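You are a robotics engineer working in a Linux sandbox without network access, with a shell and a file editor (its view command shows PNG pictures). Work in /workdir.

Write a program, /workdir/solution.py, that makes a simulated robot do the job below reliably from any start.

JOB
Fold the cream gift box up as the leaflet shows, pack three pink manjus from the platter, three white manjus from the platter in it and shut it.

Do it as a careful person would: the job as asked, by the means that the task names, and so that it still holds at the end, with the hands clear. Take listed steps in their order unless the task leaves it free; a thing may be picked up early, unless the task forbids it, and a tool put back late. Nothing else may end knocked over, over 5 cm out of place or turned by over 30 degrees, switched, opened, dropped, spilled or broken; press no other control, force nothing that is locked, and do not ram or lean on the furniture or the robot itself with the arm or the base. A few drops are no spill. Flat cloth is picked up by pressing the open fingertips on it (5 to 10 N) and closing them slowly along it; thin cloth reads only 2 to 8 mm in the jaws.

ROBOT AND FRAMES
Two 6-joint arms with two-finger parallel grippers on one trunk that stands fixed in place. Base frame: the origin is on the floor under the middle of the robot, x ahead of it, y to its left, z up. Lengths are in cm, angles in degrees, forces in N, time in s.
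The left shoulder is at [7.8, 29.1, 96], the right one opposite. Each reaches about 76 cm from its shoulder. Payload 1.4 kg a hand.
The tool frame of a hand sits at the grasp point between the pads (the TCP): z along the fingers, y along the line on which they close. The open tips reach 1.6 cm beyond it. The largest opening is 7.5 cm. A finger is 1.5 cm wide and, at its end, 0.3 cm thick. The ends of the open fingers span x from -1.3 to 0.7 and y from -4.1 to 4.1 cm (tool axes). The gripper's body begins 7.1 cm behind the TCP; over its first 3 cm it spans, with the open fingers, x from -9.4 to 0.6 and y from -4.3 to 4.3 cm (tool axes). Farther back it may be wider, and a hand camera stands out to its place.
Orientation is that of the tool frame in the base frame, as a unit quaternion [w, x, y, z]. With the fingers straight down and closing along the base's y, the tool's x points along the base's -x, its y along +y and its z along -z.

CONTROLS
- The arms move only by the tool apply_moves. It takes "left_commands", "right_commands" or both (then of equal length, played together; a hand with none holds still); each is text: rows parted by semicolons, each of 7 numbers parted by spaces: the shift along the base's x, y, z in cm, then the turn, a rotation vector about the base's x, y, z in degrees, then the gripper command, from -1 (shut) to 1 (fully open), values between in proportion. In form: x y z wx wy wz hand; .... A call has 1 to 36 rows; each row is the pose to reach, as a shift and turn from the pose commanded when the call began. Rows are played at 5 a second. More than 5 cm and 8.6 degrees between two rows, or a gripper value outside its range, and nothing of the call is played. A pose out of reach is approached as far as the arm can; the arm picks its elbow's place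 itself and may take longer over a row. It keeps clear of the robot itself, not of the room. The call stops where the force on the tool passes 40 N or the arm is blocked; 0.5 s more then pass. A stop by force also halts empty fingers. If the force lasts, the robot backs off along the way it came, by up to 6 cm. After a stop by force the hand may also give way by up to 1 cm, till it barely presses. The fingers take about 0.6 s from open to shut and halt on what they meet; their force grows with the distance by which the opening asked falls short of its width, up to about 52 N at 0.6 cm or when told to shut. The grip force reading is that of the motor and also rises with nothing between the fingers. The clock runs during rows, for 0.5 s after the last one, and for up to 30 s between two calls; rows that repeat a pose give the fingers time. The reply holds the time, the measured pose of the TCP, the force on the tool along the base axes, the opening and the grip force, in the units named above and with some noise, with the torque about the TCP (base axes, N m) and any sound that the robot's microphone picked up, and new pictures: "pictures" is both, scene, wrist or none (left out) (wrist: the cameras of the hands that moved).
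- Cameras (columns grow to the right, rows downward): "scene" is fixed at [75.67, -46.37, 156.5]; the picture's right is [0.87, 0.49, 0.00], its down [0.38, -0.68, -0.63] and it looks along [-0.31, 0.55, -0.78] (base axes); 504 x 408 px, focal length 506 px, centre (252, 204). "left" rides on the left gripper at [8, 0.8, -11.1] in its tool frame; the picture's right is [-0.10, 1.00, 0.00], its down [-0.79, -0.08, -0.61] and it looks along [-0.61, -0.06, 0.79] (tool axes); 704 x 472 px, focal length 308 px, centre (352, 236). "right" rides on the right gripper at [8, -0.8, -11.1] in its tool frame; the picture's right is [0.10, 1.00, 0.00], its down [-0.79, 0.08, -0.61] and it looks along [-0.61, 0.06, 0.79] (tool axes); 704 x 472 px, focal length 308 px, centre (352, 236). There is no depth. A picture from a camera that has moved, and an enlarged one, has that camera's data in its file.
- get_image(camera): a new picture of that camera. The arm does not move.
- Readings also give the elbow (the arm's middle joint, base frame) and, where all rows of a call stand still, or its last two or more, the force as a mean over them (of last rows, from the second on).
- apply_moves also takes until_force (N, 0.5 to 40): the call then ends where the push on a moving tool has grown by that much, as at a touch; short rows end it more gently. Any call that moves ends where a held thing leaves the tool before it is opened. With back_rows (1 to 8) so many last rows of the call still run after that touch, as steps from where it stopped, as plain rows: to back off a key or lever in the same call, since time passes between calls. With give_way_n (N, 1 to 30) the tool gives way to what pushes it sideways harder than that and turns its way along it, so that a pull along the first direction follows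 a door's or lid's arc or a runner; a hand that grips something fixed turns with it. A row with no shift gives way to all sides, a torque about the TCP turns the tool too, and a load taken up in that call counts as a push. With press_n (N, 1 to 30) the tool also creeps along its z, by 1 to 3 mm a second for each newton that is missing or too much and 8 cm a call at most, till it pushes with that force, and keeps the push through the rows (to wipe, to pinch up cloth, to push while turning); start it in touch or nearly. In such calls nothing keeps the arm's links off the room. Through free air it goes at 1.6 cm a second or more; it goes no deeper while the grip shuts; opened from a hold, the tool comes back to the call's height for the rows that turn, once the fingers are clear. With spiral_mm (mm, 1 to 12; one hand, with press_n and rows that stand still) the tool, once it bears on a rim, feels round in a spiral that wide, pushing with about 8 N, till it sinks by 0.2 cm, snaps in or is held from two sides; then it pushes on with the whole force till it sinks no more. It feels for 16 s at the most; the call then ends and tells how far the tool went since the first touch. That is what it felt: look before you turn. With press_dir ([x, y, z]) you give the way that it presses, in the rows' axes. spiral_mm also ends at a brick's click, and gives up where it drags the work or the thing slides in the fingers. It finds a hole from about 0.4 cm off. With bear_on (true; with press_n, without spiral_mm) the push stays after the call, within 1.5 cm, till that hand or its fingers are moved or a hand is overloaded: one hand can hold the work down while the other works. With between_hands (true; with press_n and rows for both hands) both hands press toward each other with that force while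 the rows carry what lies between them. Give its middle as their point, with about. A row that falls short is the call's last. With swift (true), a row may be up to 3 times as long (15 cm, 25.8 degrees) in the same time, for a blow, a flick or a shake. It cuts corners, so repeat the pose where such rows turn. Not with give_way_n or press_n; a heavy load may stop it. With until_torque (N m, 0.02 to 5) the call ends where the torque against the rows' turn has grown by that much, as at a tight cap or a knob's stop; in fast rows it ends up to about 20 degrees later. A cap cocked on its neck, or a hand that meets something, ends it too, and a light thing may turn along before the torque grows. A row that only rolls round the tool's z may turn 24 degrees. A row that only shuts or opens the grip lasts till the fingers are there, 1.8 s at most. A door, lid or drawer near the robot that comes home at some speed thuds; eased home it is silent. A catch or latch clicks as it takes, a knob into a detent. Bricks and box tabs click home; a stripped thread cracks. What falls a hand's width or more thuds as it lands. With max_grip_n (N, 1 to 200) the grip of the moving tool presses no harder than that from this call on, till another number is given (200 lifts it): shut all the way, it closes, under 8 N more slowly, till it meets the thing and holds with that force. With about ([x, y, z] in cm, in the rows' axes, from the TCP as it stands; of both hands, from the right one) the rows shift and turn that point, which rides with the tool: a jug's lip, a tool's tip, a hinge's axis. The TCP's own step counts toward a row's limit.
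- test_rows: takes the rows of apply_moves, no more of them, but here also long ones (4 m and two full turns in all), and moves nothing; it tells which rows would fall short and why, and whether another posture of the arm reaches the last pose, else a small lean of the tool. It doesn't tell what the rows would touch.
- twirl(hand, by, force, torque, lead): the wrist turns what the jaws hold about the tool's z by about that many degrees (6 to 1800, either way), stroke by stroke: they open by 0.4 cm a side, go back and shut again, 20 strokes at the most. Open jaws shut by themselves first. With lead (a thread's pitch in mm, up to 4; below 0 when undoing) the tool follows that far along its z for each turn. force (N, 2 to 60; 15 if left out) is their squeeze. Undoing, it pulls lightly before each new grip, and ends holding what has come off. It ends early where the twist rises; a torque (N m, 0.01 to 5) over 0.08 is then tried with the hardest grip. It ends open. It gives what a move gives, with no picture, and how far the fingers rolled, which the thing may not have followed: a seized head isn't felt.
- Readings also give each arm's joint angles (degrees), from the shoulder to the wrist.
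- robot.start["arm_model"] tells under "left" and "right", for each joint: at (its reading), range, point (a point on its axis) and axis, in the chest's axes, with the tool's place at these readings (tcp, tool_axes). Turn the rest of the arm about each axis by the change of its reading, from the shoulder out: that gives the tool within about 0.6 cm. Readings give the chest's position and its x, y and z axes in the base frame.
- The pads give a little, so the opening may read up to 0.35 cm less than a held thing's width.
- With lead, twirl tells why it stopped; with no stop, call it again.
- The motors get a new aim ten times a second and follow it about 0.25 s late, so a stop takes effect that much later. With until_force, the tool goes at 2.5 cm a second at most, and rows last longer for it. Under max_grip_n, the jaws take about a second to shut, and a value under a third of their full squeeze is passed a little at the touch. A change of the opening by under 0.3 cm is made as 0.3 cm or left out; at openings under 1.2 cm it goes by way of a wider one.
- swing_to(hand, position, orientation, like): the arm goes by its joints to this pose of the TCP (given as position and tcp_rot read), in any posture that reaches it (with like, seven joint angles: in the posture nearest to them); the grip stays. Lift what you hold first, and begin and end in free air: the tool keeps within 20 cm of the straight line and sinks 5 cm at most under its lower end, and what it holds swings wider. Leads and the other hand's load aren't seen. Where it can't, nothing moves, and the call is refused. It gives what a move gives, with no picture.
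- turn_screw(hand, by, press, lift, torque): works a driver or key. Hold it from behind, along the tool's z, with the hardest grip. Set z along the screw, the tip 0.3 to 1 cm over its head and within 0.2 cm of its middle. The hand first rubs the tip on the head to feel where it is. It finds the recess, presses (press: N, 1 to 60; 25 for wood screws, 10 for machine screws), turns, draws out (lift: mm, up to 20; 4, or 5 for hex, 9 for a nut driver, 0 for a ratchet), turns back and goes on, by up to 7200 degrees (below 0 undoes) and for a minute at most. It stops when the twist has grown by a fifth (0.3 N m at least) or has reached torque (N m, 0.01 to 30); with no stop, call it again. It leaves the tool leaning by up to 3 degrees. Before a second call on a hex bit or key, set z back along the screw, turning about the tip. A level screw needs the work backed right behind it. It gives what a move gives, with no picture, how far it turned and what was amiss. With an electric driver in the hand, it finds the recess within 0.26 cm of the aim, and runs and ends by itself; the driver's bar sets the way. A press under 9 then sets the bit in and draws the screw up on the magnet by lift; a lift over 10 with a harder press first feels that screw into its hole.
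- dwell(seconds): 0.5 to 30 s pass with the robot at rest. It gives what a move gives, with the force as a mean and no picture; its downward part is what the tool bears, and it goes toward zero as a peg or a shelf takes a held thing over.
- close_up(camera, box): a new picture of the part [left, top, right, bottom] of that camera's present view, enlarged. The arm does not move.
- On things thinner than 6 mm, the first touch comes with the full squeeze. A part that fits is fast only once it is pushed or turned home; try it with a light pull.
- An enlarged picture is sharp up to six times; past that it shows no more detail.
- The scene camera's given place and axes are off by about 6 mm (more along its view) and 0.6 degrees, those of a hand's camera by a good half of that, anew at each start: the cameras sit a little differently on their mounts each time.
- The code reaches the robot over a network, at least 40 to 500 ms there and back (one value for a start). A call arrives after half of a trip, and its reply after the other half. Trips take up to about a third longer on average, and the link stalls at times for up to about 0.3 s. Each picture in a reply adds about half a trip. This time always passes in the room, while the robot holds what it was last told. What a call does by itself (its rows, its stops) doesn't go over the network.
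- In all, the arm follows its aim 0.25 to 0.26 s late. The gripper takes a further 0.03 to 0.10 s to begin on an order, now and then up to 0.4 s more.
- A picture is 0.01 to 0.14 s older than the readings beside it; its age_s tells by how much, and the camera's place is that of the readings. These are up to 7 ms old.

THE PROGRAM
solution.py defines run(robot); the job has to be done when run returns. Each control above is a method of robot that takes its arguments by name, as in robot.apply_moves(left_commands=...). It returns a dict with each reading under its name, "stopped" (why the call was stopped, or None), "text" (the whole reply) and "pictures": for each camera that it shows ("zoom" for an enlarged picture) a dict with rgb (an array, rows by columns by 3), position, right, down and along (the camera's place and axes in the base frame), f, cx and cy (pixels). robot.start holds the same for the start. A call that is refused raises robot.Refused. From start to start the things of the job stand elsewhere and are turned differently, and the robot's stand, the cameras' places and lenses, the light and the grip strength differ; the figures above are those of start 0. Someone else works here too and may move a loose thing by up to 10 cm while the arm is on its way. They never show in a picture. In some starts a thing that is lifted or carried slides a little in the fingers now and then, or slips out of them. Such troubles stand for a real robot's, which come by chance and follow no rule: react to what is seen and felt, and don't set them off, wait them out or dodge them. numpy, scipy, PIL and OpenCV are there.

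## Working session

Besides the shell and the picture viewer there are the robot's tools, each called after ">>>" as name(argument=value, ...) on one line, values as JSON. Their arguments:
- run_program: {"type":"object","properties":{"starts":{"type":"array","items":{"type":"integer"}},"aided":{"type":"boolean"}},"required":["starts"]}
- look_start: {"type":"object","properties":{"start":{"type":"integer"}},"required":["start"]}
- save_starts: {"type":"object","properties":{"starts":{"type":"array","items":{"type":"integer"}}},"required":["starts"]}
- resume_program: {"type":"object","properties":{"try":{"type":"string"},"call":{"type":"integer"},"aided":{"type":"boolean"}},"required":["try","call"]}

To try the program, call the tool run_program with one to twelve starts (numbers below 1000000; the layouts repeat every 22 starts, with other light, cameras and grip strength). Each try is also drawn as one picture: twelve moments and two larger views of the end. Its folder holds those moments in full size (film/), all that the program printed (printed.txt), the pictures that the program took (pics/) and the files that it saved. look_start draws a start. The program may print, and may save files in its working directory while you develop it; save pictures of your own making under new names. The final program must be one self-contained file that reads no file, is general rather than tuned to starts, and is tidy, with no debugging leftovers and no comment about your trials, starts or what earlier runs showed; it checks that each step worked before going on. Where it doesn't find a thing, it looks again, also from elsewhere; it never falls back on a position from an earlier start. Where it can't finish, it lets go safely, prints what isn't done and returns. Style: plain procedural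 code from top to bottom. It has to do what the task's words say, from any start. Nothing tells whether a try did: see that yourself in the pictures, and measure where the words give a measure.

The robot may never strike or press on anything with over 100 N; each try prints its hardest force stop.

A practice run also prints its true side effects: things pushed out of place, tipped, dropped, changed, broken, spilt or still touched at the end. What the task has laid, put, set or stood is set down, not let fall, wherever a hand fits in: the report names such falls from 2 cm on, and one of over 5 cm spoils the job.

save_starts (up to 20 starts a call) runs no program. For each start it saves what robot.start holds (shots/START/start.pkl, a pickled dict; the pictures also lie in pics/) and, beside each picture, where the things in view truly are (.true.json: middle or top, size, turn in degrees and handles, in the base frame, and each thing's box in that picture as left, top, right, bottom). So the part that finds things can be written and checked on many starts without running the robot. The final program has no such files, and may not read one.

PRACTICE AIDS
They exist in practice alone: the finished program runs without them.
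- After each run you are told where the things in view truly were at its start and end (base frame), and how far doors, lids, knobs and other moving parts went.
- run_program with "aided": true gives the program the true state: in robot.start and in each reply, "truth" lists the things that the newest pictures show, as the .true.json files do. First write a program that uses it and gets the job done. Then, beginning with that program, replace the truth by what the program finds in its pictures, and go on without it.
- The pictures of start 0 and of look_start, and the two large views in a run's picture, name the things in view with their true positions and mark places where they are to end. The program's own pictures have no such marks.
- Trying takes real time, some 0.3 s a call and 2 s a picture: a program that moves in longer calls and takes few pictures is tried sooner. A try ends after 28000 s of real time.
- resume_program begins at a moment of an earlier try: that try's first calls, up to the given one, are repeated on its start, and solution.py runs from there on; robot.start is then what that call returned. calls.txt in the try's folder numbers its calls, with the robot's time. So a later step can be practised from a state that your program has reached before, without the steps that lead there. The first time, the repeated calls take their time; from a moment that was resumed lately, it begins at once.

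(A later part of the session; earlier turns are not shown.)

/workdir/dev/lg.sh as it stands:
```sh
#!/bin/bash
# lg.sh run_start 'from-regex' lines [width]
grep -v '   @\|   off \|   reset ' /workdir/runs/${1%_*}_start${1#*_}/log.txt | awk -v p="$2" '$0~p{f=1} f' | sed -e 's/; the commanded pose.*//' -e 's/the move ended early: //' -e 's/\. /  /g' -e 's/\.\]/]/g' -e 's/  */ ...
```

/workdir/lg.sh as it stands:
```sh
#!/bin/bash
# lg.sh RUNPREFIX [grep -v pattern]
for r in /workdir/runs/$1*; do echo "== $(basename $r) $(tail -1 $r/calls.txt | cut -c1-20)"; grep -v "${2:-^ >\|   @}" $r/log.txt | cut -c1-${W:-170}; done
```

```bash
cd /workdir; cat src/1_core.py
```

```text
"""Fold a mailer gift box from its flat blank, pack six manjus in it and shut it.

Lengths are in cm, angles in degrees and forces in N. The box frame has its origin on the table
under the middle of the base panel, with x to the box's right and y from its front to its lid.
"""
import re
from contextlib import suppress
from functools import lru_cache
from itertools import product

import numpy as np
import cv2
from scipy.ndimage import map_coordinates
from scipy.optimize import least_squares
from scipy.spatial.distance import cdist
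from scipy.spatial.transform import Rotation

HANDS = ('left', 'right')
OTHER = {'left': 'right', 'right': 'left'}
SIDE = {'left': 1, 'right': -1}
TABLE = 72.0
JOINTS = [0, 1, 3, 4, 5, 6]
CHEST = np.array([0.0, 0.0, 96.0])
LAG = np.array([0.33, 0.8, 0.45, 0.35, 0.45, 0.3])
GIVE = np.degrees(1 / np.array([80.0, 80.0, 80.0, 10.0, 10.0, 10.0]))
MASSES = np.triu(np.ones((6, 6)))[:, 1:] * [0.137, 0.098, 0.044, 0.039, 0.088]
MASS_PLACES = (np.eye(6)[1:] + np.eye(6)[[2, 3, 3, 4, 5]]) / 2
TIP = np.array([0.0, 0.0, 1.6])
PALM = np.array([-9.0, 0.0, -7.1])
UP = np.array([0.0, 0.0, 1.0])
SKEW = np.cross(np.eye(3), np.eye(3)[:, None]).reshape(3, 9)
BEARING = np.array([[1, 1, 0], [-1, 1, 0], [0, 0, 2 ** 0.5]]) / 2 ** 0.5  # the box's axes when both arms reach it best
S = {}  # all that is known of the robot and the things on the table


class Trouble(Exception):
    """A step that could not be done."""


class NoRoom(Trouble):
    """The arms cannot get at the work where it lies."""


class Stop(Trouble):
    """The robot has ended a move before its last row."""


class Blocked(Stop):
    """All rows were played, but the robot has taken the holding hand for blocked and dropped the pushes."""


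class Slip(Stop):
    """What lay between the fingers has left them."""


# ---------------------------------------------------------------- geometry

def unit(v):
    v = np.array(v, float)
    return v / np.sqrt(dot(v, v))[..., None]


def dot(a, b):
    return (a * b).sum(-1)


def cross(a, b):
    return apply(skew(a), b)


def skew(v):
    return (v @ SKEW).reshape(*v.shape[:-1], 3, 3)


def apply(R, v):
    return (R @ np.asarray(v, float)[..., None])[..., 0]


def turn(v):
    """Rotation matrices of rotation vectors in degrees."""
    v = np.radians(v)
    K, a = skew(v), np.sqrt(dot(v, v) + 1e-16)[..., None, None]
    return np.eye(3) + np.sin(a) / a * K + 2 * (np.sin(a / 2) / a) ** 2 * K @ K


def rotvec(R):
    v = np.array([R[2, 1] - R[1, 2], R[0, 2] - R[2, 0], R[1, 0] - R[0, 1]]) / 2
    sine, cosine = np.sqrt(v @ v), (R[0, 0] + R[1, 1] + R[2, 2] - 1) / 2
    if cosine < -0.9:
        return np.degrees(Rotation.from_matrix(R).as_rotvec())
    return np.degrees(v * np.arctan2(sine, cosine) / max(sine, 1e-15))


def frame(z, x):
    """Tool axes from the fingers' direction and a hint for its x axis."""
    z = unit(z)
    x = unit(x - z * dot(z, x)[..., None])
    return np.stack([x, cross(z, x), z + 0 * x], -1)


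# ---------------------------------------------------------------- arm model

def chain(h, q):
    """Nominal TCP, tool axes, joint points and joint axes at one or many sets of angles."""
    m = S['arm'][h]
    R = turn(m['axis'] * (q - m['at'])[..., None])
    for j in range(1, 6):
        R[..., j, :, :] = R[..., j - 1, :, :] @ R[..., j, :, :]
    links = apply(R, np.diff(m['point'], axis=0, append=[m['tcp']]))
    ends = CHEST + m['point'][0] + np.cumsum(links, -2)
    return ends[..., 5, :], R[..., 5, :, :] @ m['axes'], ends - links, apply(R, m['axis'])


def gravity_torques(O, P, A):
    centres = MASS_PLACES @ P
    centres[..., 4, :] += 4 * O[..., 2]
    return cross(A, MASSES @ centres - MASSES.sum(1)[:, None] * P)[..., 2] * -1


def true_chain(h, q, cal=None):
    """As chain, with the joint offsets, the sag and the mounting found by calibration."""
    c = S['cal'][h] if cal is None else cal
    T, O, P, A = chain(h, q + c[0:6] + c[6:12] * gravity_torques(*chain(h, q)[1:]))
    R, pivot = turn(c[12:15]), np.array([40.0, 15.0, 72.0])
    shift = pivot + c[15:18] - R @ pivot
    return (T + O @ c[18:21]) @ R.T + shift, R @ O, P @ R.T + shift, A @ R.T


def solve(h, p, R, q, model=true_chain, rounds=40):
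    """Joint angles for a TCP pose, and how far they fall short of it."""
    lo, hi = S['arm'][h]['range']
    for _ in range(rounds):
        T, O, P, A = model(h, q)
        e = np.r_[p - T, 20 * np.radians(rotvec(R @ O.T))]
        if np.abs(e).max() < 0.005:
            break
        J = np.r_[cross(A, T - P).T, 20 * A.T]
        d = np.degrees(np.linalg.solve(J.T @ J + 0.3 * np.eye(6), J.T @ e))
        q = np.clip(q + d * min(1, 25 / np.abs(d).max()), lo + 1.5, hi - 1.5)
    return q, np.abs(e).max()


def joints(h):
    """Measured joint angles, with the play of the first joint taken off."""
    q = np.array(S['reply'][h + '_joint angles'])[JOINTS]
    q[0] -= 0.16 * np.tanh((S['sent'][h][0] - q[0]) / 0.1)
    return q


def pose(h):
    """Where the middle between the fingertips truly is, and the tool's axes."""
    T, O = true_chain(h, joints(h))[:2]
    return T + O @ TIP, O


# ---------------------------------------------------------------- motion

def begin(robot):
    S.update(robot=robot, reply=robot.start, arm={}, cal={}, mount={}, sent={}, command={}, aim={}, grip={},
             lag={}, push={}, things={}, manjus=[], angle={}, attempt=0, cramped=0, clicks=0, slack=1.2, holder=None,
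             pushed=np.zeros(3), unsure=set(), fixed=set(), dice=np.random.default_rng(1))
    for h in HANDS:
        m = robot.start['arm_model'][h]
        part = {k: np.array(m[k], float)[JOINTS] for k in ('at', 'point', 'axis', 'range')}
        S['arm'][h] = dict(at=part['at'], point=part['point'], axis=unit(part['axis']),
                           range=part['range'].T, tcp=np.array(m['tcp']),
                           axes=Rotation.from_matrix(np.array(m['tool_axes']).T).as_matrix())
        S['cal'][h] = CAL_MEAN.copy()
        S['grip'][h] = 7.5
        restart(h)


def restart(h, measured=None):
    """Take the measured pose as the commanded one, as the robot does at a stop."""
    S['sent'][h] = np.array(S['reply'][h + '_joint angles'])[JOINTS] if measured is None else measured
    S['command'][h] = chain(h, S['sent'][h])[:2]
    S['aim'][h] = S['sent'][h].copy()
    S['lag'][h], S['push'][h] = np.zeros(6), np.zeros(3)


def reset_command(h):
    """A stop leaves the commanded pose known only roughly; in free air, tell the robot what it is to be."""
    if h in S['unsure'] or np.linalg.norm(miss(h)) > 1.5:
        S['unsure'].discard(h)
        print('   off', h, miss(h))  #D
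        p, R = S['command'][h]
        call('swing_to', hand=h, position=p.tolist(), orientation=np.roll(Rotation.from_matrix(R).as_quat(), 1).tolist(),
             like=list(S['reply'][h + '_joint angles']))
        print('   reset', h, miss(h))  #D


def call(name, **arguments):
    try:
        reply = getattr(S['robot'], name)(**arguments)
    except S['robot'].Refused as refusal:
        raise Trouble('%s was refused: %s' % (name, refusal))
    if 'left_position' in reply:
        S['reply'] = reply
    S['clicks'] += sum(heard.count('click') for heard in re.findall(r'heard.*', reply['text']))
    return reply


def aim(h):
    """The fingertip pose that the hand was last sent to."""
    T, O = true_chain(h, S['aim'][h])[:2]
    return T + O @ TIP, O


def way(p=None, R=None, gap=None, push=None, **angle):
    """A waypoint: fingertip place, tool axes, opening and a force to exert. None keeps the last."""
    return dict(p=None if p is None else np.array(p, float), R=R, gap=gap, push=push, angle=angle)


def plan(paths, speed=3.0, spin=6.0):
    """Rows of joint angles, opening and force that lead through the waypoints of each hand."""
    rows = {h: [] for h in paths}
    last = {h: (*aim(h), S['grip'][h], S['push'][h], S['aim'][h]) for h in paths}
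    for i in range(max(len(v) for v in paths.values())):
        goal, n = {}, 1
        for h, path in paths.items():
            w = path[i] if i < len(path) else way()
            goal[h] = [old if w[k] is None else w[k] for k, old in zip(('p', 'R', 'gap', 'push'), last[h])]
            n = max(n, np.linalg.norm(goal[h][0] - last[h][0]) / speed,
                    np.linalg.norm(rotvec(goal[h][1] @ last[h][1].T)) / spin,
                    np.linalg.norm(np.subtract(goal[h][3], last[h][3])) / 2.0)
        n = int(np.ceil(n - 1e-3))
        for h in paths:
            p0, R0, gap0, push0, q = last[h]
            p1, R1, gap1, push1 = goal[h]
            for f in np.arange(1, n + 1) / n:
                R = turn(f * rotvec(R1 @ R0.T)) @ R0
                q, short = solve(h, p0 + f * (p1 - p0) - R @ TIP, R, q)
                if short > S['slack']:
                    print('   short', h, short, f, q, S['aim'][h], S['reply'][h + '_joint angles'], posture(h, p1, R1, 0))  #D
                    raise Trouble('the %s hand cannot reach %s' % (h, np.round(p1, 1)))
                rows[h].append((q, gap0 + f * (gap1 - gap0), push0 + f * (np.array(push1) - push0)))
            last[h] = (p1, R1, gap1, np.array(push1, float), q)
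    return rows


def led(h, q, push, point=TIP):
    """The joint angles to ask for so that the soft joints, at q, exert a force with a point of the hand."""
    T, O, P, A = chain(h, q)
    lo, hi = S['arm'][h]['range']
    torque = apply(cross(A, (T + O @ point)[..., None, :] - P), push) / 100
    return np.clip(q + torque * (GIVE + S['cal'][h][6:12]), lo + 1.1, hi - 1.1)


def asked(rows):
    """What to ask for in each row: the joints are led by their friction and force, in steps that a row allows."""
    last = {h: {key: S[key][h] for key in ('aim', 'lag', 'command')} for h in rows}
    for row in zip(*rows.values()):
        goal = {}
        for h, (q, gap, push) in zip(rows, row):
            lag = np.clip(last[h]['lag'] + 4 * (q - last[h]['aim']), -LAG, LAG)
            sent = led(h, q, push) + lag
            goal[h] = dict(sent=sent, aim=q, lag=lag, grip=gap, push=push, command=chain(h, sent)[:2])
        steps = {h: between(last[h]['command'], goal[h]['command']) for h in rows}
        n = int(max(max(np.linalg.norm(shift) / 4.8, np.linalg.norm(spin) / 8.3) for shift, spin in steps.values())) + 1
        for f in np.arange(1, n + 1) / n:
            yield {h: dict(goal[h], command=(last[h]['command'][0] + f * shift, turn(f * spin) @ last[h]['command'][1]))
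                   for h, (shift, spin) in steps.items()}
        last = goal


def between(start, end):
    """The shift and the turn from one pose to another."""
    return end[0] - start[0], rotvec(end[1] @ start[1].T)


def play(rows, hold=0, **options):
    """Send planned rows, and keep track of what the robot takes as commanded."""
    waiting = list(asked({h: r + r[-1:] * hold for h, r in rows.items()}))
    while waiting:
        batch, commands = waiting[:36], {}
        for h in rows:
            lines = [np.r_[(*between(S['command'][h], row[h]['command']), np.clip(row[h]['grip'] / 3.75 - 1, -1, 1))] for row in batch]
            commands[h + '_commands'] = '; '.join(' '.join('%.3f' % v for v in line) for line in lines)
        lagging = {h: np.array(S['reply'][h + '_joint angles'])[JOINTS] - S['aim'][h] for h in rows}
        aims = [dict(S['aim'])] * 3 + [{h: row[h]['aim'] for h in rows} for row in batch]
        reply = call('apply_moves', pictures='none', **commands, **options)
        short = re.search(r'out of reach[^:]*: rows? (\d+).*?short by ([\d.]+) cm and ([\d.]+)', reply['text'])
        slip = re.search(r'row (\d+).*held thing left', reply['stopped'] or '')
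        blocked = len(waiting) == len(batch) and 'row %d (%s hand): the arm was blocked' % (len(batch), S['holder']) in (reply['stopped'] or '')
        played = int((slip or short).group(1)) if slip or short else len(batch)
        for h in rows:
            for key, value in batch[played - 1][h].items():
                S[key][h] = value
        for h in HANDS if reply['stopped'] else ():
            known = h in rows and (slip or blocked and h != S['holder'])
            restart(h, None if not known else aims[played][h] + lagging[h] if slip else aims[-1][h])
        S['unsure'].update(HANDS if reply['stopped'] else rows if short else ())
        if reply['stopped']: print('   joints', *[S['reply'][h + '_joint angles'] for h in rows], *[S['reply'][h + '_contact_force'] for h in rows], *[batch[-1][h]['sent'].round() for h in rows])  #D
        if slip:
            raise Slip('what was held has left the fingers')
        if blocked:
            raise Blocked('the holding hand is taken for blocked')
        if reply['stopped'] or (short and float(short.group(2)) + float(short.group(3)) / 5 > S['slack']):
            raise Stop('the move ended early: %s' % (reply['stopped'] or 'out of reach'))
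        waiting = waiting[played:]


def move(speed=3.0, spin=6.0, hold=0, options=None, **paths):
    """Lead one hand or both through waypoints, at so many cm and degrees a row."""
    paths = {h: w if isinstance(w, list) else [w] for h, w in paths.items()}
    if paths:
        play(plan(paths, speed, spin), hold, **(options or {}))


def miss(h):
    """How far the fingertips are from where they were sent."""
    return aim(h)[0] - pose(h)[0]


def settle(h, within=0.25):
    """Take out what friction has left of a free hand's error."""
    p, R = aim(h)
    for _ in range(3):
        error = p - pose(h)[0]
        if np.linalg.norm(error) < within or np.linalg.norm(error) > 1.5:
            return
        move(hold=1, **{h: way(aim(h)[0] + 0.7 * error, R)})


# ---------------------------------------------------------------- calibration
# joint offsets, sag per N m, base turn and shift, tool shift, camera turn and shift
CAL_MEAN = np.r_[np.zeros(6), 0, 0.05, 0.03, 0.52, 0.6, 0, 0, -0.9, 0, 0, 0, 0.3, np.zeros(9)]
CAL_SPREAD = np.r_[1, 1, 1, 1.5, 1.5, 4, 1e-3, 0.02, 0.04, 0.1, 0.3, 1e-3, [0.6] * 3, [0.8] * 3, [0.1] * 3, [0.35] * 3, [0.35] * 3]


def camera_pose(h, q, cal=None):
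    c = S['cal'][h] if cal is None else cal
    T, O = true_chain(h, q, c)[:2]
    R, t = S['mount'][h]
    return O @ turn(c[21:24]) @ R, T + O @ (t + c[24:27])
```

```bash
cd /workdir; sed -n 1,330p src/5_fold.py
```

```text
# ---------------------------------------------------------------- holding the box and working on it

def persist(what, done, step, creases, place=None, tries=7):
    """Repeat a step, each time a little differently, until a look at the box shows that it has worked."""
    cramped = 0
    for attempt in range(tries + 1):
        if done():
            return
        if attempt == tries:
            raise Trouble('could not ' + what)
        if place:
            S['attempt'], S['cramped'] = attempt, cramped
            place()
        S['attempt'] = attempt
        try:
            step()
        except Trouble as trouble:
            print('Trying to %s: %s' % (what, trouble))
            cramped += isinstance(trouble, NoRoom)
            withdraw()
        S['attempt'] = 0
        look(*creases)


def angle(name):
    return S['angle'].get(name, 0.0)


def finger(R, toward, point, gap, push, **state):
    """A waypoint that puts the tip of one finger, the one that lies in the direction given, at a point."""
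    return way(point - np.sign(R[:, 1] @ toward) * gap / 2 * R[:, 1], R, gap, push, **state)


def holds(spots, path, force, states=()):
    """Ways for a hand to press the card down at one of the spots while the path is played."""
    strongest = max((w['push'] * [1, 1, 0] for w in path if w['push'] is not None), key=np.linalg.norm)
    states = [w['angle'] for w, v in zip(path, path[1:] + [way()]) if w['angle'] != v['angle']] + list(states)
    moments = [way(push=np.zeros(3), **state) for state in states] + [way(push=-0.7 * strongest)]

    def helpers(h):
        options = []
        for (x, y, extra), pitch, side in product(spots, (-15, 0, 15, 25, 35, 45), range(-30, 31, 15)):
            p = W(x, y, 0.3)
            load = force * (max(0, pitch - 15) / 150 * radial(h, p) - UP)
            for roll in range(-90, 91, 45):
                R = tool(h, p, pitch, side, roll)
                cost = extra + abs(pitch) / 60 + max(0, pitch - 25) / 15 + abs(side) / 40 + abs(roll) / 300
                path = [dict(w, p=p, R=R, gap=0.0, push=load + w['push']) for w in moments] + [way(p - 2.5 * R[:, 2], R, 0.0)]
                options.append((cost, h, path, ('table',)))
        return options
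    return helpers


def in_line(a, b):
    """The cost of holding beside the line of the working hand's push."""
    w = max((w for w in a['path'] if w['push'] is not None), key=lambda w: np.linalg.norm(w['push'][:2]))
    return abs(cross(w['p'] - b['path'][0]['p'], w['push'])[2]) / 22


def take_places(options, spots, what, force, extra=in_line, states=()):
    """Choose a path, set the other hand lightly on the box and go to the path's beginning."""
    a, b = choose_pair(options, holds(spots, options[0][2], force, states), what, extra)
    h, w = b['hand'], b['path'][0]
    travel(h, w['p'] - 2.5 * w['R'][:, 2], w['R'], 0.0, confirm_box)
    S['holder'] = h
    with suppress(Blocked):
        move(speed=0.7, **{h: [way(w['p'] + 0.4 * UP), way(w['p'], push=6 * unit(w['push']))]})
    if pose(h)[0][2] > TABLE + 1.5:
        raise Trouble('the holding hand has met something')
    travel(a['hand'], *[a['path'][0][key] for key in ('p', 'R', 'gap')])
    return a, b


def work(a, b, path, speed=1.0, hold=0, **options):
    """Play a path while the other hand presses and takes up most of the sideways force."""
    load = b['path'][0]['push']
    counter = [way(push=None if w['push'] is None else load - 0.7 * w['push'] * [1, 1, 0]) for w in path]
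    for left in range(4, 0, -1):
        try:
            with suppress(Blocked):
                move(speed=speed, hold=hold, options=options, **{a['hand']: path, b['hand']: counter})
            break
        except Slip:
            show('slip')  #D
            if left == 1 or len(path) > 1:
                raise
    if np.linalg.norm(miss(a['hand'])) > 3:
        raise Trouble('the %s hand is held up' % a['hand'])


def trimmed(a, b, w):
    """Go to a waypoint, adding to the push what the hand's error shows to be missing."""
    h = a['hand']
    for _ in range(5):
        work(a, b, [dict(w, push=w['push'] + a.setdefault('trim', np.zeros(3)))], 0.6)
        T, O, P, A = chain(h, S['aim'][h])
        J = np.radians(cross(A, T + O @ TIP - P))
        trim = a['trim'] + 0.7 * np.linalg.solve(0.573 * J.T @ (GIVE[:, None] * J), miss(h))
        a['trim'] = trim * min(1, 8 / max(np.linalg.norm(trim), 1e-6))
        if np.linalg.norm(miss(h)) < 0.45:
            break


def back_off(a, b, path):
    """Let the panel spring back along the given waypoints, and lift the hand."""
    path = [dict(w, push=np.zeros(3)) for w in path]
    work(a, b, path + [way(path[-1]['p'] + 3.5 * UP)])


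def release(h):
    p, R = aim(h)
    with suppress(Stop):
        move(**{h: way(push=np.zeros(3))})
    move(speed=1.0, **{h: way(p - 2.5 * R[:, 2])})
    S['holder'] = None


def leave(a, b):
    release(b['hand'])
    park(a['hand'], b['hand'])


# ---------------------------------------------------------------- moving the box
DODGES = [(0, 0, 0), (0, -2, 7), (0, 1.5, -7), (-2.5, -3, 0), (2.5, 1, 5), (-3, 0, -5)]  # shifts and turns off a work place


def side_grips():
    """Ways to take the box by a standing side."""
    options = []
    for h, (name, sx), y, camera, lean in product(HANDS, (('ls', -1), ('rs', 1)), (-4, 0, 3, 5.5), (-1, 1), (0, 0.3, 0.6)):
        if angle(name) > 60:
            R = leaning((0, lean, -1), (0, camera, 0))
            p = on_panel(name, sx * 13.2, y)[0]
            path = [way(p - 4 * R[:, 2], R, 4.0), way(p, R, 4.0), way(p, R, 0.0)]
            options.append((abs(y - 3) / 10 + 2 * lean, h, path, (name,)))
    return options


def base_presses():
    """Ways to drag the box with both open fingertips on its base."""
    options = []
    for h, x, y, pitch, roll in product(HANDS, (-4, 0, 4), (-3, 3), (0, 15, 30, 45), (0, -45, 45)):
        if not (pitch and roll):
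            p = W(x, y, 0.3)
            R = tool(h, p, pitch, 0, roll)
            path = [way(p - 3 * R[:, 2], R, 7.0), way(p + 0.4 * UP, R, 7.0), way(p, R, 7.0, -9 * UP)]
            options.append((3 + pitch / 40 + abs(x) / 10 + (y < 0) / 2, h, path, ('table',)))
    return options


def carry(goal):
    """Slide the box to another place and bearing. Fingertips on its base slip, and take it only part of the way."""
    def at_goal(path):
        return [dict(w, p=goal[0] + spin @ (w['p'] - now[0]), R=spin @ w['R']) for w in path[::-1]]

    now, found = S['box'], []
    spin = goal[1] @ now[1].T
    for cost, h, path, touch in side_grips() + base_presses():
        S['box'] = goal
        room = rate(h, at_goal(path), touch)[0]
        S['box'] = now
        if room > 0:
            found.append((cost + max(0, 1.5 - room), h, path, touch))
    a = choose(found, 'move the box')
    h, path, end = a['hand'], a['path'], at_goal(a['path'])
    travel(h, path[0]['p'], path[0]['R'], path[0]['gap'], confirm_box)
    move(speed=1.0, hold=3, options=dict(max_grip_n=200), **{h: path[1:]})
    if end[0]['gap']:
        lead = end[0]['push'] + 4 * unit(end[0]['p'] - path[-1]['p'])
        move(speed=1.0, spin=3, hold=1, **{h: [way(push=lead), dict(end[0], push=lead)]}); show('dragged', [h])  #S
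        place_box((0.6 * goal[0] + 0.4 * now[0], turn(0.3 * rotvec(spin)) @ now[1]))
    else:
        move(speed=1.0, spin=3, hold=1, **{h: dict(end[0], p=end[0]['p'] + 0.2 * UP)}); show('moved', [h])  #S
        place_box(goal)
    move(speed=1.0, **{h: [dict(end[1], push=np.zeros(3)), way(), way(), end[2]]})
    park(h)


def beside_platter(box, shift=0):
    """The room on the table between the box at a place and the platter, were that shifted."""
    corners, (centre, axes, half) = corners_of(box), S['things']['platter']
    outline = np.concatenate(np.linspace(corners, np.roll(corners, -1, 0), 12))
    return box_distance(((outline - centre - shift) @ axes)[:, :2], half[:2]).min()


def work_place(u, v, on_table=9.0, aside=1.3, dodge=(0, 0, 0)):
    """The box at its bearing and as near to the given place as the other things and the table's edge allow."""
    spin = turn(dodge[2] * UP)
    v, farthest = max(v + dodge[1], S['front'] + on_table), S['back'] - corners_of((np.zeros(3), spin))[:, 1].max()
    for left, back in sorted(product(np.arange(0, 16, 0.25), (0, 0.75, 1.5)), key=lambda d: d[0] + d[1] / 2):
        box = BEARING @ [u + dodge[0] - left, min(v + back, farthest), TABLE], spin @ BEARING
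        if beside_platter(box) > aside:
            break
    return box


def bring(*place):
    """Get the box to a work place: more exactly where the work has failed twice, and a little off it where room was lacking."""
    def there():
        goal = work_place(*place, dodge=dodge)
        shift, spin = between(S['box'], goal)
        return max(np.linalg.norm(shift) / 1.5, abs(spin[2]) / 4) < next(limits, 1.0)

    dodge = DODGES[max(0, S['cramped'] - 1)]
    limits = iter([0.4] * (S['attempt'] == 2 or S['cramped'] == S['attempt'] == 1))
    persist('move the box', there, lambda: carry(work_place(*place, dodge=dodge)), ())


# ---------------------------------------------------------------- folding

def brush(name, x, y, outward, states, camera, tilt, lift, squeeze, follow=0.0, lean=0.0):
    """Waypoints that raise a flat panel by the grip of one pad on its edge."""
    edge, P0 = on_panel(name, x, y)
    out = P0 @ [*outward, 0]
    along = cross(UP, out)
    R0 = frame(-UP - 0.07 * out + tilt * along, camera * along)
    path = [finger(R0, out, edge + d * out + (z - 0.15) * UP, 6.5, -down * UP - inward * out)
            for d, z, down, inward in ((1.2, 2.5, 0, 0), (1.1, 0.5, 0, 0), (0.9, 0, 2.5, 0), (0, 0, 2.5, squeeze))]
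    for i, state in enumerate(states):
        edge, P = on_panel(name, x, y, **state)
        R = turn(follow * rotvec(P @ P0.T)) @ turn(lean * i / len(states) * along) @ R0
        push = P @ [-squeeze * outward[0], -squeeze * outward[1], lift * min(1, (i + 1) / 3)]
        path.append(finger(R, out, edge - 0.15 * P[:, 2], 6.5, push, **state))
    return path + [way(path[-1]['p'] + 1.5 * out, R, 6.5, np.zeros(3), **state)]


def scoop(name, x, y, outward, states, forces, squeeze, camera, tilt, deep=1.5, gap=3.8):
    """Waypoints that push a raised panel over: with a pad behind its edge, past the upright with the tip on its face."""
    out, path = V(*outward, 0), []
    along = cross(UP, out)
    for state, force in zip(states, forces):
        edge, P = on_panel(name, x, y, **state)
        r, t = P @ [*outward, 0], P[:, 2]
        slope = np.degrees(np.arctan2(r @ UP, r @ out))
        lean = np.interp(slope, [35, 90], [0.2, 0.07])
        depth = np.interp(slope, [30, 70], [deep - 0.55, deep])
        point = edge - 0.15 * t - depth * (unit(UP + lean * out) if slope < 90 else r)
        point[2] = max(point[2], TABLE)
        push = force * t - np.interp(slope, [25, 70], [squeeze, 0]) * r
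        R = frame(-UP - lean * out + tilt * along, camera * along)
        path.append(finger(R, out, point, np.interp(slope, [25, 75], [6.5, gap]), push, **state))
    first = path[0]
    low = -1.5 * UP * (first['p'][2] < TABLE + 0.8)
    before = dict(first, p=first['p'] + 1.2 * out, push=low)
    above = dict(before, p=before['p'] + (deep + 2) * UP, push=np.zeros(3))
    return [above, before, dict(first, push=first['push'] * [1, 1, 0] + low)] + path


# Points on a panel's edge, its outward direction, places to hold the card, and the force that its crease takes.
FOLDS = {'ls': ([(-15.2, y) for y in range(-6, 7, 2)], (-1, 0), list(product((3, 6), (-5, -2.5, 0, 2.5, 5))), 3.8),
         'rs': ([(15.2, y) for y in range(-6, 7, 2)], (1, 0), list(product((-3, -6), (-5, -2.5, 0, 2.5, 5))), 3.8),
         'llw': ([(-13.95, y) for y in (19, 21, 23)], (-1, 0), list(product((2, 4.5, 7), (15.5, 17.5, 19.5))), 4.8),
         'rlw': ([(13.95, y) for y in (19, 21, 23)], (1, 0), list(product((-2, -4.5, -7), (15.5, 17.5, 19.5))), 4.8),
         'lf': ([(x, 31.35) for x in (-6, -3, 0, 3, 6)], (0, 1), list(product((-6, -3, 0, 3, 6), (17.5, 19))), 4.5)}


def fold_up(name, last):
    """Raise a side, a wing or the flap from the table and bend it to the given angle."""
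    points, outward, spots, force = FOLDS[name]
    now, side = angle(name), name in ('ls', 'rs')
    first = max(now, 10)
    angles = np.linspace(first, last, max(4, int(last - first) // 9))
    forces = force * np.interp(angles, [first, first + 13, max(100, first + 14), 162], [0.2, 0.8, 0.9, 1.6])
    if side:
        forces = forces + np.interp(angles, [128, 145], [0, 2.5]) if last > 100 else np.ones(len(angles))
    lift = force * (1, 1.15, 0.9, 1.3)[S['attempt'] % 4]
    touch = ('table', name) + (name[0] + 'fe', name[0] + 'be') * side
    options = []
    for h, point, camera, tilt in product(HANDS, points, (-1, 1), (0, -0.1, 0.1, -0.2, 0.2)):
        path = scoop(name, *point, outward, [{name: a} for a in angles], forces, 1.4 * force, camera, tilt)
        if now < 6:
            states = [{name: a} for a in range(5, 36, 5)]
            path = brush(name, *point, outward, states, camera, tilt, lift, 2.1 * max(lift, 4.5)) + path[1:]
        options.append((abs(tilt) * 10 + side * (abs(point[1]) / 12 + (SIDE[h] == outward[0])), h, path, touch))
    a, b = take_places(options, [(x, y, 0) for x, y in spots], 'fold the ' + TITLES[name], 19.0 + 3 * (S['attempt'] > 0))
    path = a['path']
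    if now < 6:
        work(a, b, path[1:11], 0.7, 12); show('up', [a['hand']])  #S
        work(a, b, path[11:12])
        path = path[11:]
    work(a, b, path[1:3], 0.5)
    work(a, b, path[3:], hold=1); show('over', [a['hand']])  #S
    if last > 100:
        if not S['push'][a['hand']].any():
            move(speed=1.0, **{a['hand']: path[-1]}); show('again', [a['hand']])  #S
        call('dwell', seconds=8)
    back_off(a, b, path[-2:len(path) * 4 // 9:-1])
    S['angle'][name] = 0.66 * (last - 10) if last > 100 else 85
    leave(a, b)


def fold_ear(name, last):
    """Pinch an ear from above, so far out that the fingers clear the side, and turn it round its upright crease."""
    sx, sy, wall = (1 if name[0] == 'r' else -1), (1 if name[1] == 'b' else -1), name[0] + 's'
    strokes, options = ([(0, last), (0, 105)] if angle(name) < 40 else [(0, last), (14, last)]), []
    leans = [(lean, lean) for lean in np.arange(-4, 5) * 0.15] + [(0.6, 0.3), (0.8, 0.4)]
    for h, camera, lean, upright, (ahead, end) in product(HANDS, (-1, 1), leans, (84, 87, 90), strokes):
        slant = np.arctan(lean[1]) + 0.74 * (camera == sy)
        out, path = np.clip(10.6 + 2.3 * np.tan(slant), 11, 12.6), []
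        for a, s in zip(np.linspace(angle(name), end, 11), [min(angle(wall), upright)] + [upright] * 10):
            point = on_panel(name, sx * 12.9, sy * out, **{name: a, wall: s})[0]
            P = on_panel(name, 0, 0, **{name: max(a, angle(name) + ahead), wall: upright})[1]
            R = P @ frame([-sx, sy * np.interp(a, [20, 150], lean), 0], [0, camera, 0])
            path.append(way(point, R, 0.0, np.zeros(3), **{name: a, wall: s}))
        sprung = min(path, key=lambda w: abs(w['angle'][name] - 0.62 * end))
        before, after = [[dict(w, p=w['p'] - back * w['R'][:, 2], gap=3.0) for back in (4, 0)] for w in (path[0], sprung)]
        cost = 2 * abs(lean[0]) + np.ptp(lean) + (upright - 84) / 8 + ahead / 20 + (3 if end < last else 9 * max(0, slant - 0.55))
        options.append((cost, h, before + path + after[::-1], (name, wall)))
    spots = [(-sx * x, -sy * y, max(0, abs(y) - 5) / 15) for x in (0, 5.5) for y in (-10.5, -4.5, 0, 4.5, 10.5)]
    spots += [(x, 17, 0.9) for x in (-6, 0, 6)]
    a, b = take_places(options, spots, 'fold the ' + TITLES[name], 12.0, lambda a, b: 0.0)
    path = a['path']
    work(a, b, path[1:2])
    work(a, b, path[2:3], hold=5, max_grip_n=25); show('pinch', [a['hand']])  #S
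    work(a, b, path[3:-2], hold=1); show('over', [a['hand']])  #S
    call('dwell', seconds=7)
    work(a, b, [w for w in path[-3:1:-1] if w['angle'][name] >= path[-1]['angle'][name]]); show('back', [a['hand']])  #S
    work(a, b, path[-2:-1], hold=3)
    work(a, b, path[-1:], max_grip_n=200)
    S['angle'].update(path[-1]['angle'])
    leave(a, b)


def set_crease(name, fold, last, least, most, place):
    """Fold a panel, further each time, until it stays at the least angle."""
    tried = []

    def step():
```

```bash
cd /workdir; dev/lg.sh 106_31 'shut|seat|Trying|off|reset|lid|Stopped' 80 260 | tail -60; ls runs/106_start31 | head -30
```

```text
 joints [-23.3, 76.9, 0.0, 1.3, 88.8, 92.8, -2.1] [0.2, -0.4, 0.4] [-27 -10 129 37 93 -2]
While withdrawing: stopped in row 36 (right hand): the arm was blocked
 = [333] look u9.2 v25.7 -44 q0.81 e[-0.1 -0.2] 0 rlw107/103
 > fold the left wing l c0.0 robot3.1 p[-12 19 3] z[0.1 0 ] r c1.5 rlw0.5 p[4 19 0] z[-0.5 0.3] ap0.4
 # 335 stopped in row 30 (right hand): the arm was blocked
 joints [52.3, 85.6, 0.0, 3.3, 61.0, 61.5, -81.9] [2.1, 2.8, 0.5] [ 53 64 48 34 61 -82]
Trying to fold the left wing: stopped in row 30 (right hand): the arm was blocked
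 short right 7.6449070108597965 0.5 [ 52 90.62 3.5 73.12 61.38 -82.5 ] [ 52.52 85.49 3.5 61 61.6 -81.9 ] [52.6, 85.8, 0.0, 2.2, 61.1, 61.9, -81.8] [ 51.51 63.13 41.44 46.03 61.25 -83.01]
While withdrawing: the right hand cannot reach [41.2 19.1 82.8]
 short right 7.6449070108597965 0.5 [ 52 90.62 3.5 73.12 61.38 -82.5 ] [ 52.52 85.49 3.5 61 61.6 -81.9 ] [52.6, 85.8, 0.0, 2.2, 61.1, 61.9, -81.8] [ 51.51 63.13 41.44 46.03 61.25 -83.01]
While withdrawing: the right hand cannot reach [41.2 19.1 82.8]
 # 339 stopped in row 36 (right hand): the arm was blocked
 joints [-30.6, 75.4, 0.0, 0.9, 88.8, 95.4, -0.8] [-1.3, 0.9, -0.3] [-38 -18 138 37 93 -1]
While withdrawing: stopped in row 36 (right hand): the arm was blocked
 = [341] look u9.2 v25.7 -44 q0.79 e[-0 -0.2] 0 llw-0
 > fold the left wing l c0.3 robot3.1 p[-12 19 3] z[0.1 -0 ] r c1.7 rlw0.6 p[4 17 0] z[-0.1 0.6] ap0.9
 # 345 stopped in row 2 (right hand): the arm was blocked
 joints [54.1, 83.3, 0.0, 1.6, 60.8, 89.2, 41.1] [-1.3, -2.0, -0.6] [56 60 72 6 90 43]
Trying to fold the left wing: stopped in row 2 (right hand): the arm was blocked
 # 350 stopped in row 34 (right hand): the arm was blocked
 joints [-27.9, 74.0, 0.0, 0.8, 89.0, 92.6, 2.8] [-2.4, 0.1, -1.1] [-38 -18 138 37 93 -2]
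While withdrawing: stopped in row 34 (right hand): the arm was blocked
 = [352] look u9.2 v25.6 -44 q0.79 e[-0 -0.2] 0 llw-0
 > fold the left wing l c0.9 robot3.1 p[-12 19 3] z[0.1 -0 ] r c0.9 rlw1.1 p[4 15 0] z[-0.3 0.4] ap1.2
 # 354 stopped in row 30 (right hand): the arm was blocked
 joints [53.3, 83.8, 0.0, 3.4, 63.1, 75.2, 1.3] [2.3, 2.5, 0.8] [54 65 42 40 75 2]
Trying to fold the left wing: stopped in row 30 (right hand): the arm was blocked
 short right 6.798500357505944 1.0 [52.75 88.07 3.5 77.69 74.98 0.73] [53.3 83.89 3.5 63.12 75.2 1.3 ] [53.3, 84.5, 0.0, 1.3, 63.6, 75.2, 1.3] [52.78 62.5 40.22 47.99 75.04 0.78]
While withdrawing: the right hand cannot reach [37.7 16.6 82.9]
 short right 6.798500357505944 1.0 [52.75 88.07 3.5 77.69 74.98 0.73] [53.3 83.89 3.5 63.12 75.2 1.3 ] [53.3, 84.5, 0.0, 1.3, 63.6, 75.2, 1.3] [52.78 62.5 40.22 47.99 75.04 0.78]
While withdrawing: the right hand cannot reach [37.7 16.6 82.9]
 # 358 stopped in row 34 (right hand): the arm was blocked
 joints [-29.5, 75.3, 0.0, 0.9, 88.8, 93.1, 0.3] [-0.3, 0.2, -0.7] [-38 -18 138 37 93 -2]
While withdrawing: stopped in row 34 (right hand): the arm was blocked
 = [360] look u9.2 v25.7 -44 q0.79 e[-0 -0.2] 0 llw-0
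 > fold the left wing l c0.4 robot3.1 p[-12 19 3] z[0.1 -0 ] r c1.5 rlw0.6 p[4 17 0] z[-0.1 0.6] ap0.9
 # 364 stopped in row 2 (right hand): the arm was blocked
 joints [55.3, 82.8, 0.0, 1.8, 60.5, 89.1, 42.1] [-0.9, -2.1, -1.3] [56 60 72 6 90 43]
Trying to fold the left wing: stopped in row 2 (right hand): the arm was blocked
 = [371] look u9.2 v25.7 -44 q0.79 e[-0 -0.2] 0 llw-0
 > fold the left wing l c0.3 lf3.1 p[-12 21 3] z[0.1 0 ] r c2.0 rlw0.6 p[4 19 0] z[-0.1 0.6] ap0.9
 # 378 stopped in row 36 (right hand): the arm was blocked (hand on something outside)
 joints [-14.3, 26.7, 0.0, 127.5, 27.0, 87.0, 33.0] [55.9, 70.4, 0.0, 53.3, 12.9, 89.3, 43.5] [-0.7, 0.5, -0.2] [-3.6, -4.8, 1.3] [-12 25 125 17 76 37] [59 82 58 29 85 43]
Trying to fold the left wing: stopped in row 36 (right hand): the arm was blocked (hand on something outside)
 = [389] look u9.0 v25.2 -44 q0.77 e[ 0 -0.2] 1 llw10/15
 > fold the left wing l c0.1 robot2.5 p[-12 19 4] z[0.2 -0 ] r c0.6 rlw0.8 p[4 17 0] z[-0.1 0.4] ap0.7
[397] over L [-4.9 19.2 1.5] e[0.7 0.2 -0.3] F[-2 -1 4] g3.8 llw=157 rlw=103 box[0.9 0.4]1
 = [405] look u9.0 v25.2 -44 q0.81 e[ 0 -0.2] 1 llw94
 > move the box l c0.0 base2.9 p[10 3 7] z[0 0] 
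[411] moved L [21.1 9.3 3.1] e[-0.2 -0.1 -0.3] F[-3 -0 -1] g0.2 rfe=90 box[11.8 6.9]-0
 = [414] look u19.7 v31.9 -45 q0.84 e[-0 -0.1] 1
 > crease the back wall l c0.0 robot1.3 p[-10 -2 7] z[0 0.4] 
 = [425] look u19.1 v31.7 -45 q0.80 e[-0 -0.1] 1 bw26
 > pack r c0.0 manjus1.6 p[19 -3 7] z[0 0] r c0.0 iw2.4 p[0 -3 7] z[0 0] r c2.4 manjus3.5 p[19 -3 7] z[0 0] 
 food 429 right [0.3] [7]
[431] down R [19.4 -3 1.3] e[-0 -0.1 -0.2] F[-1 -0 1] g7.0 bw=25 box[0.8 0.5]1
[432] grip R [19.4 -3.1 1 ] e[-0.1 -0.3 -0.5] F[-0 1 0] g4.4 box[0.8 0.5]1
[437] set R [0.2 -3.2 0.6] e[-0.1 -0.1 -0.2] F[0 -2 1] g4.4 ls=91 box[0.8 0.5]1
 = [441] look u19.1 v31.7 -45 q0.78 e[-0 -0.1] 1
 > pack l c0.4 manjus1.8 p[19 5 7] z[0.5 0.1] l c0.8 rs0.4 p[6 -3 7] z[0.3 -0.5] l c2.0 manjus3.5 p[19 5 7] z[0.5 0.1] 
calls.txt
f_426.pkl
f_429.pkl
f_442.pkl
f_445.pkl
f_459.pkl
f_462.pkl
f_477.pkl
f_480.pkl
f_494.pkl
f_497.pkl
f_510.pkl
f_513.pkl
f_529.pkl
f_531.pkl
f_540.pkl
f_579.pkl
f_590.pkl
f_627.pkl
f_638.pkl
f_675.pkl
f_686.pkl
f_723.pkl
f_734.pkl
f_778.pkl
f_787.pkl
f_828.pkl
film
film.png
log.txt
```

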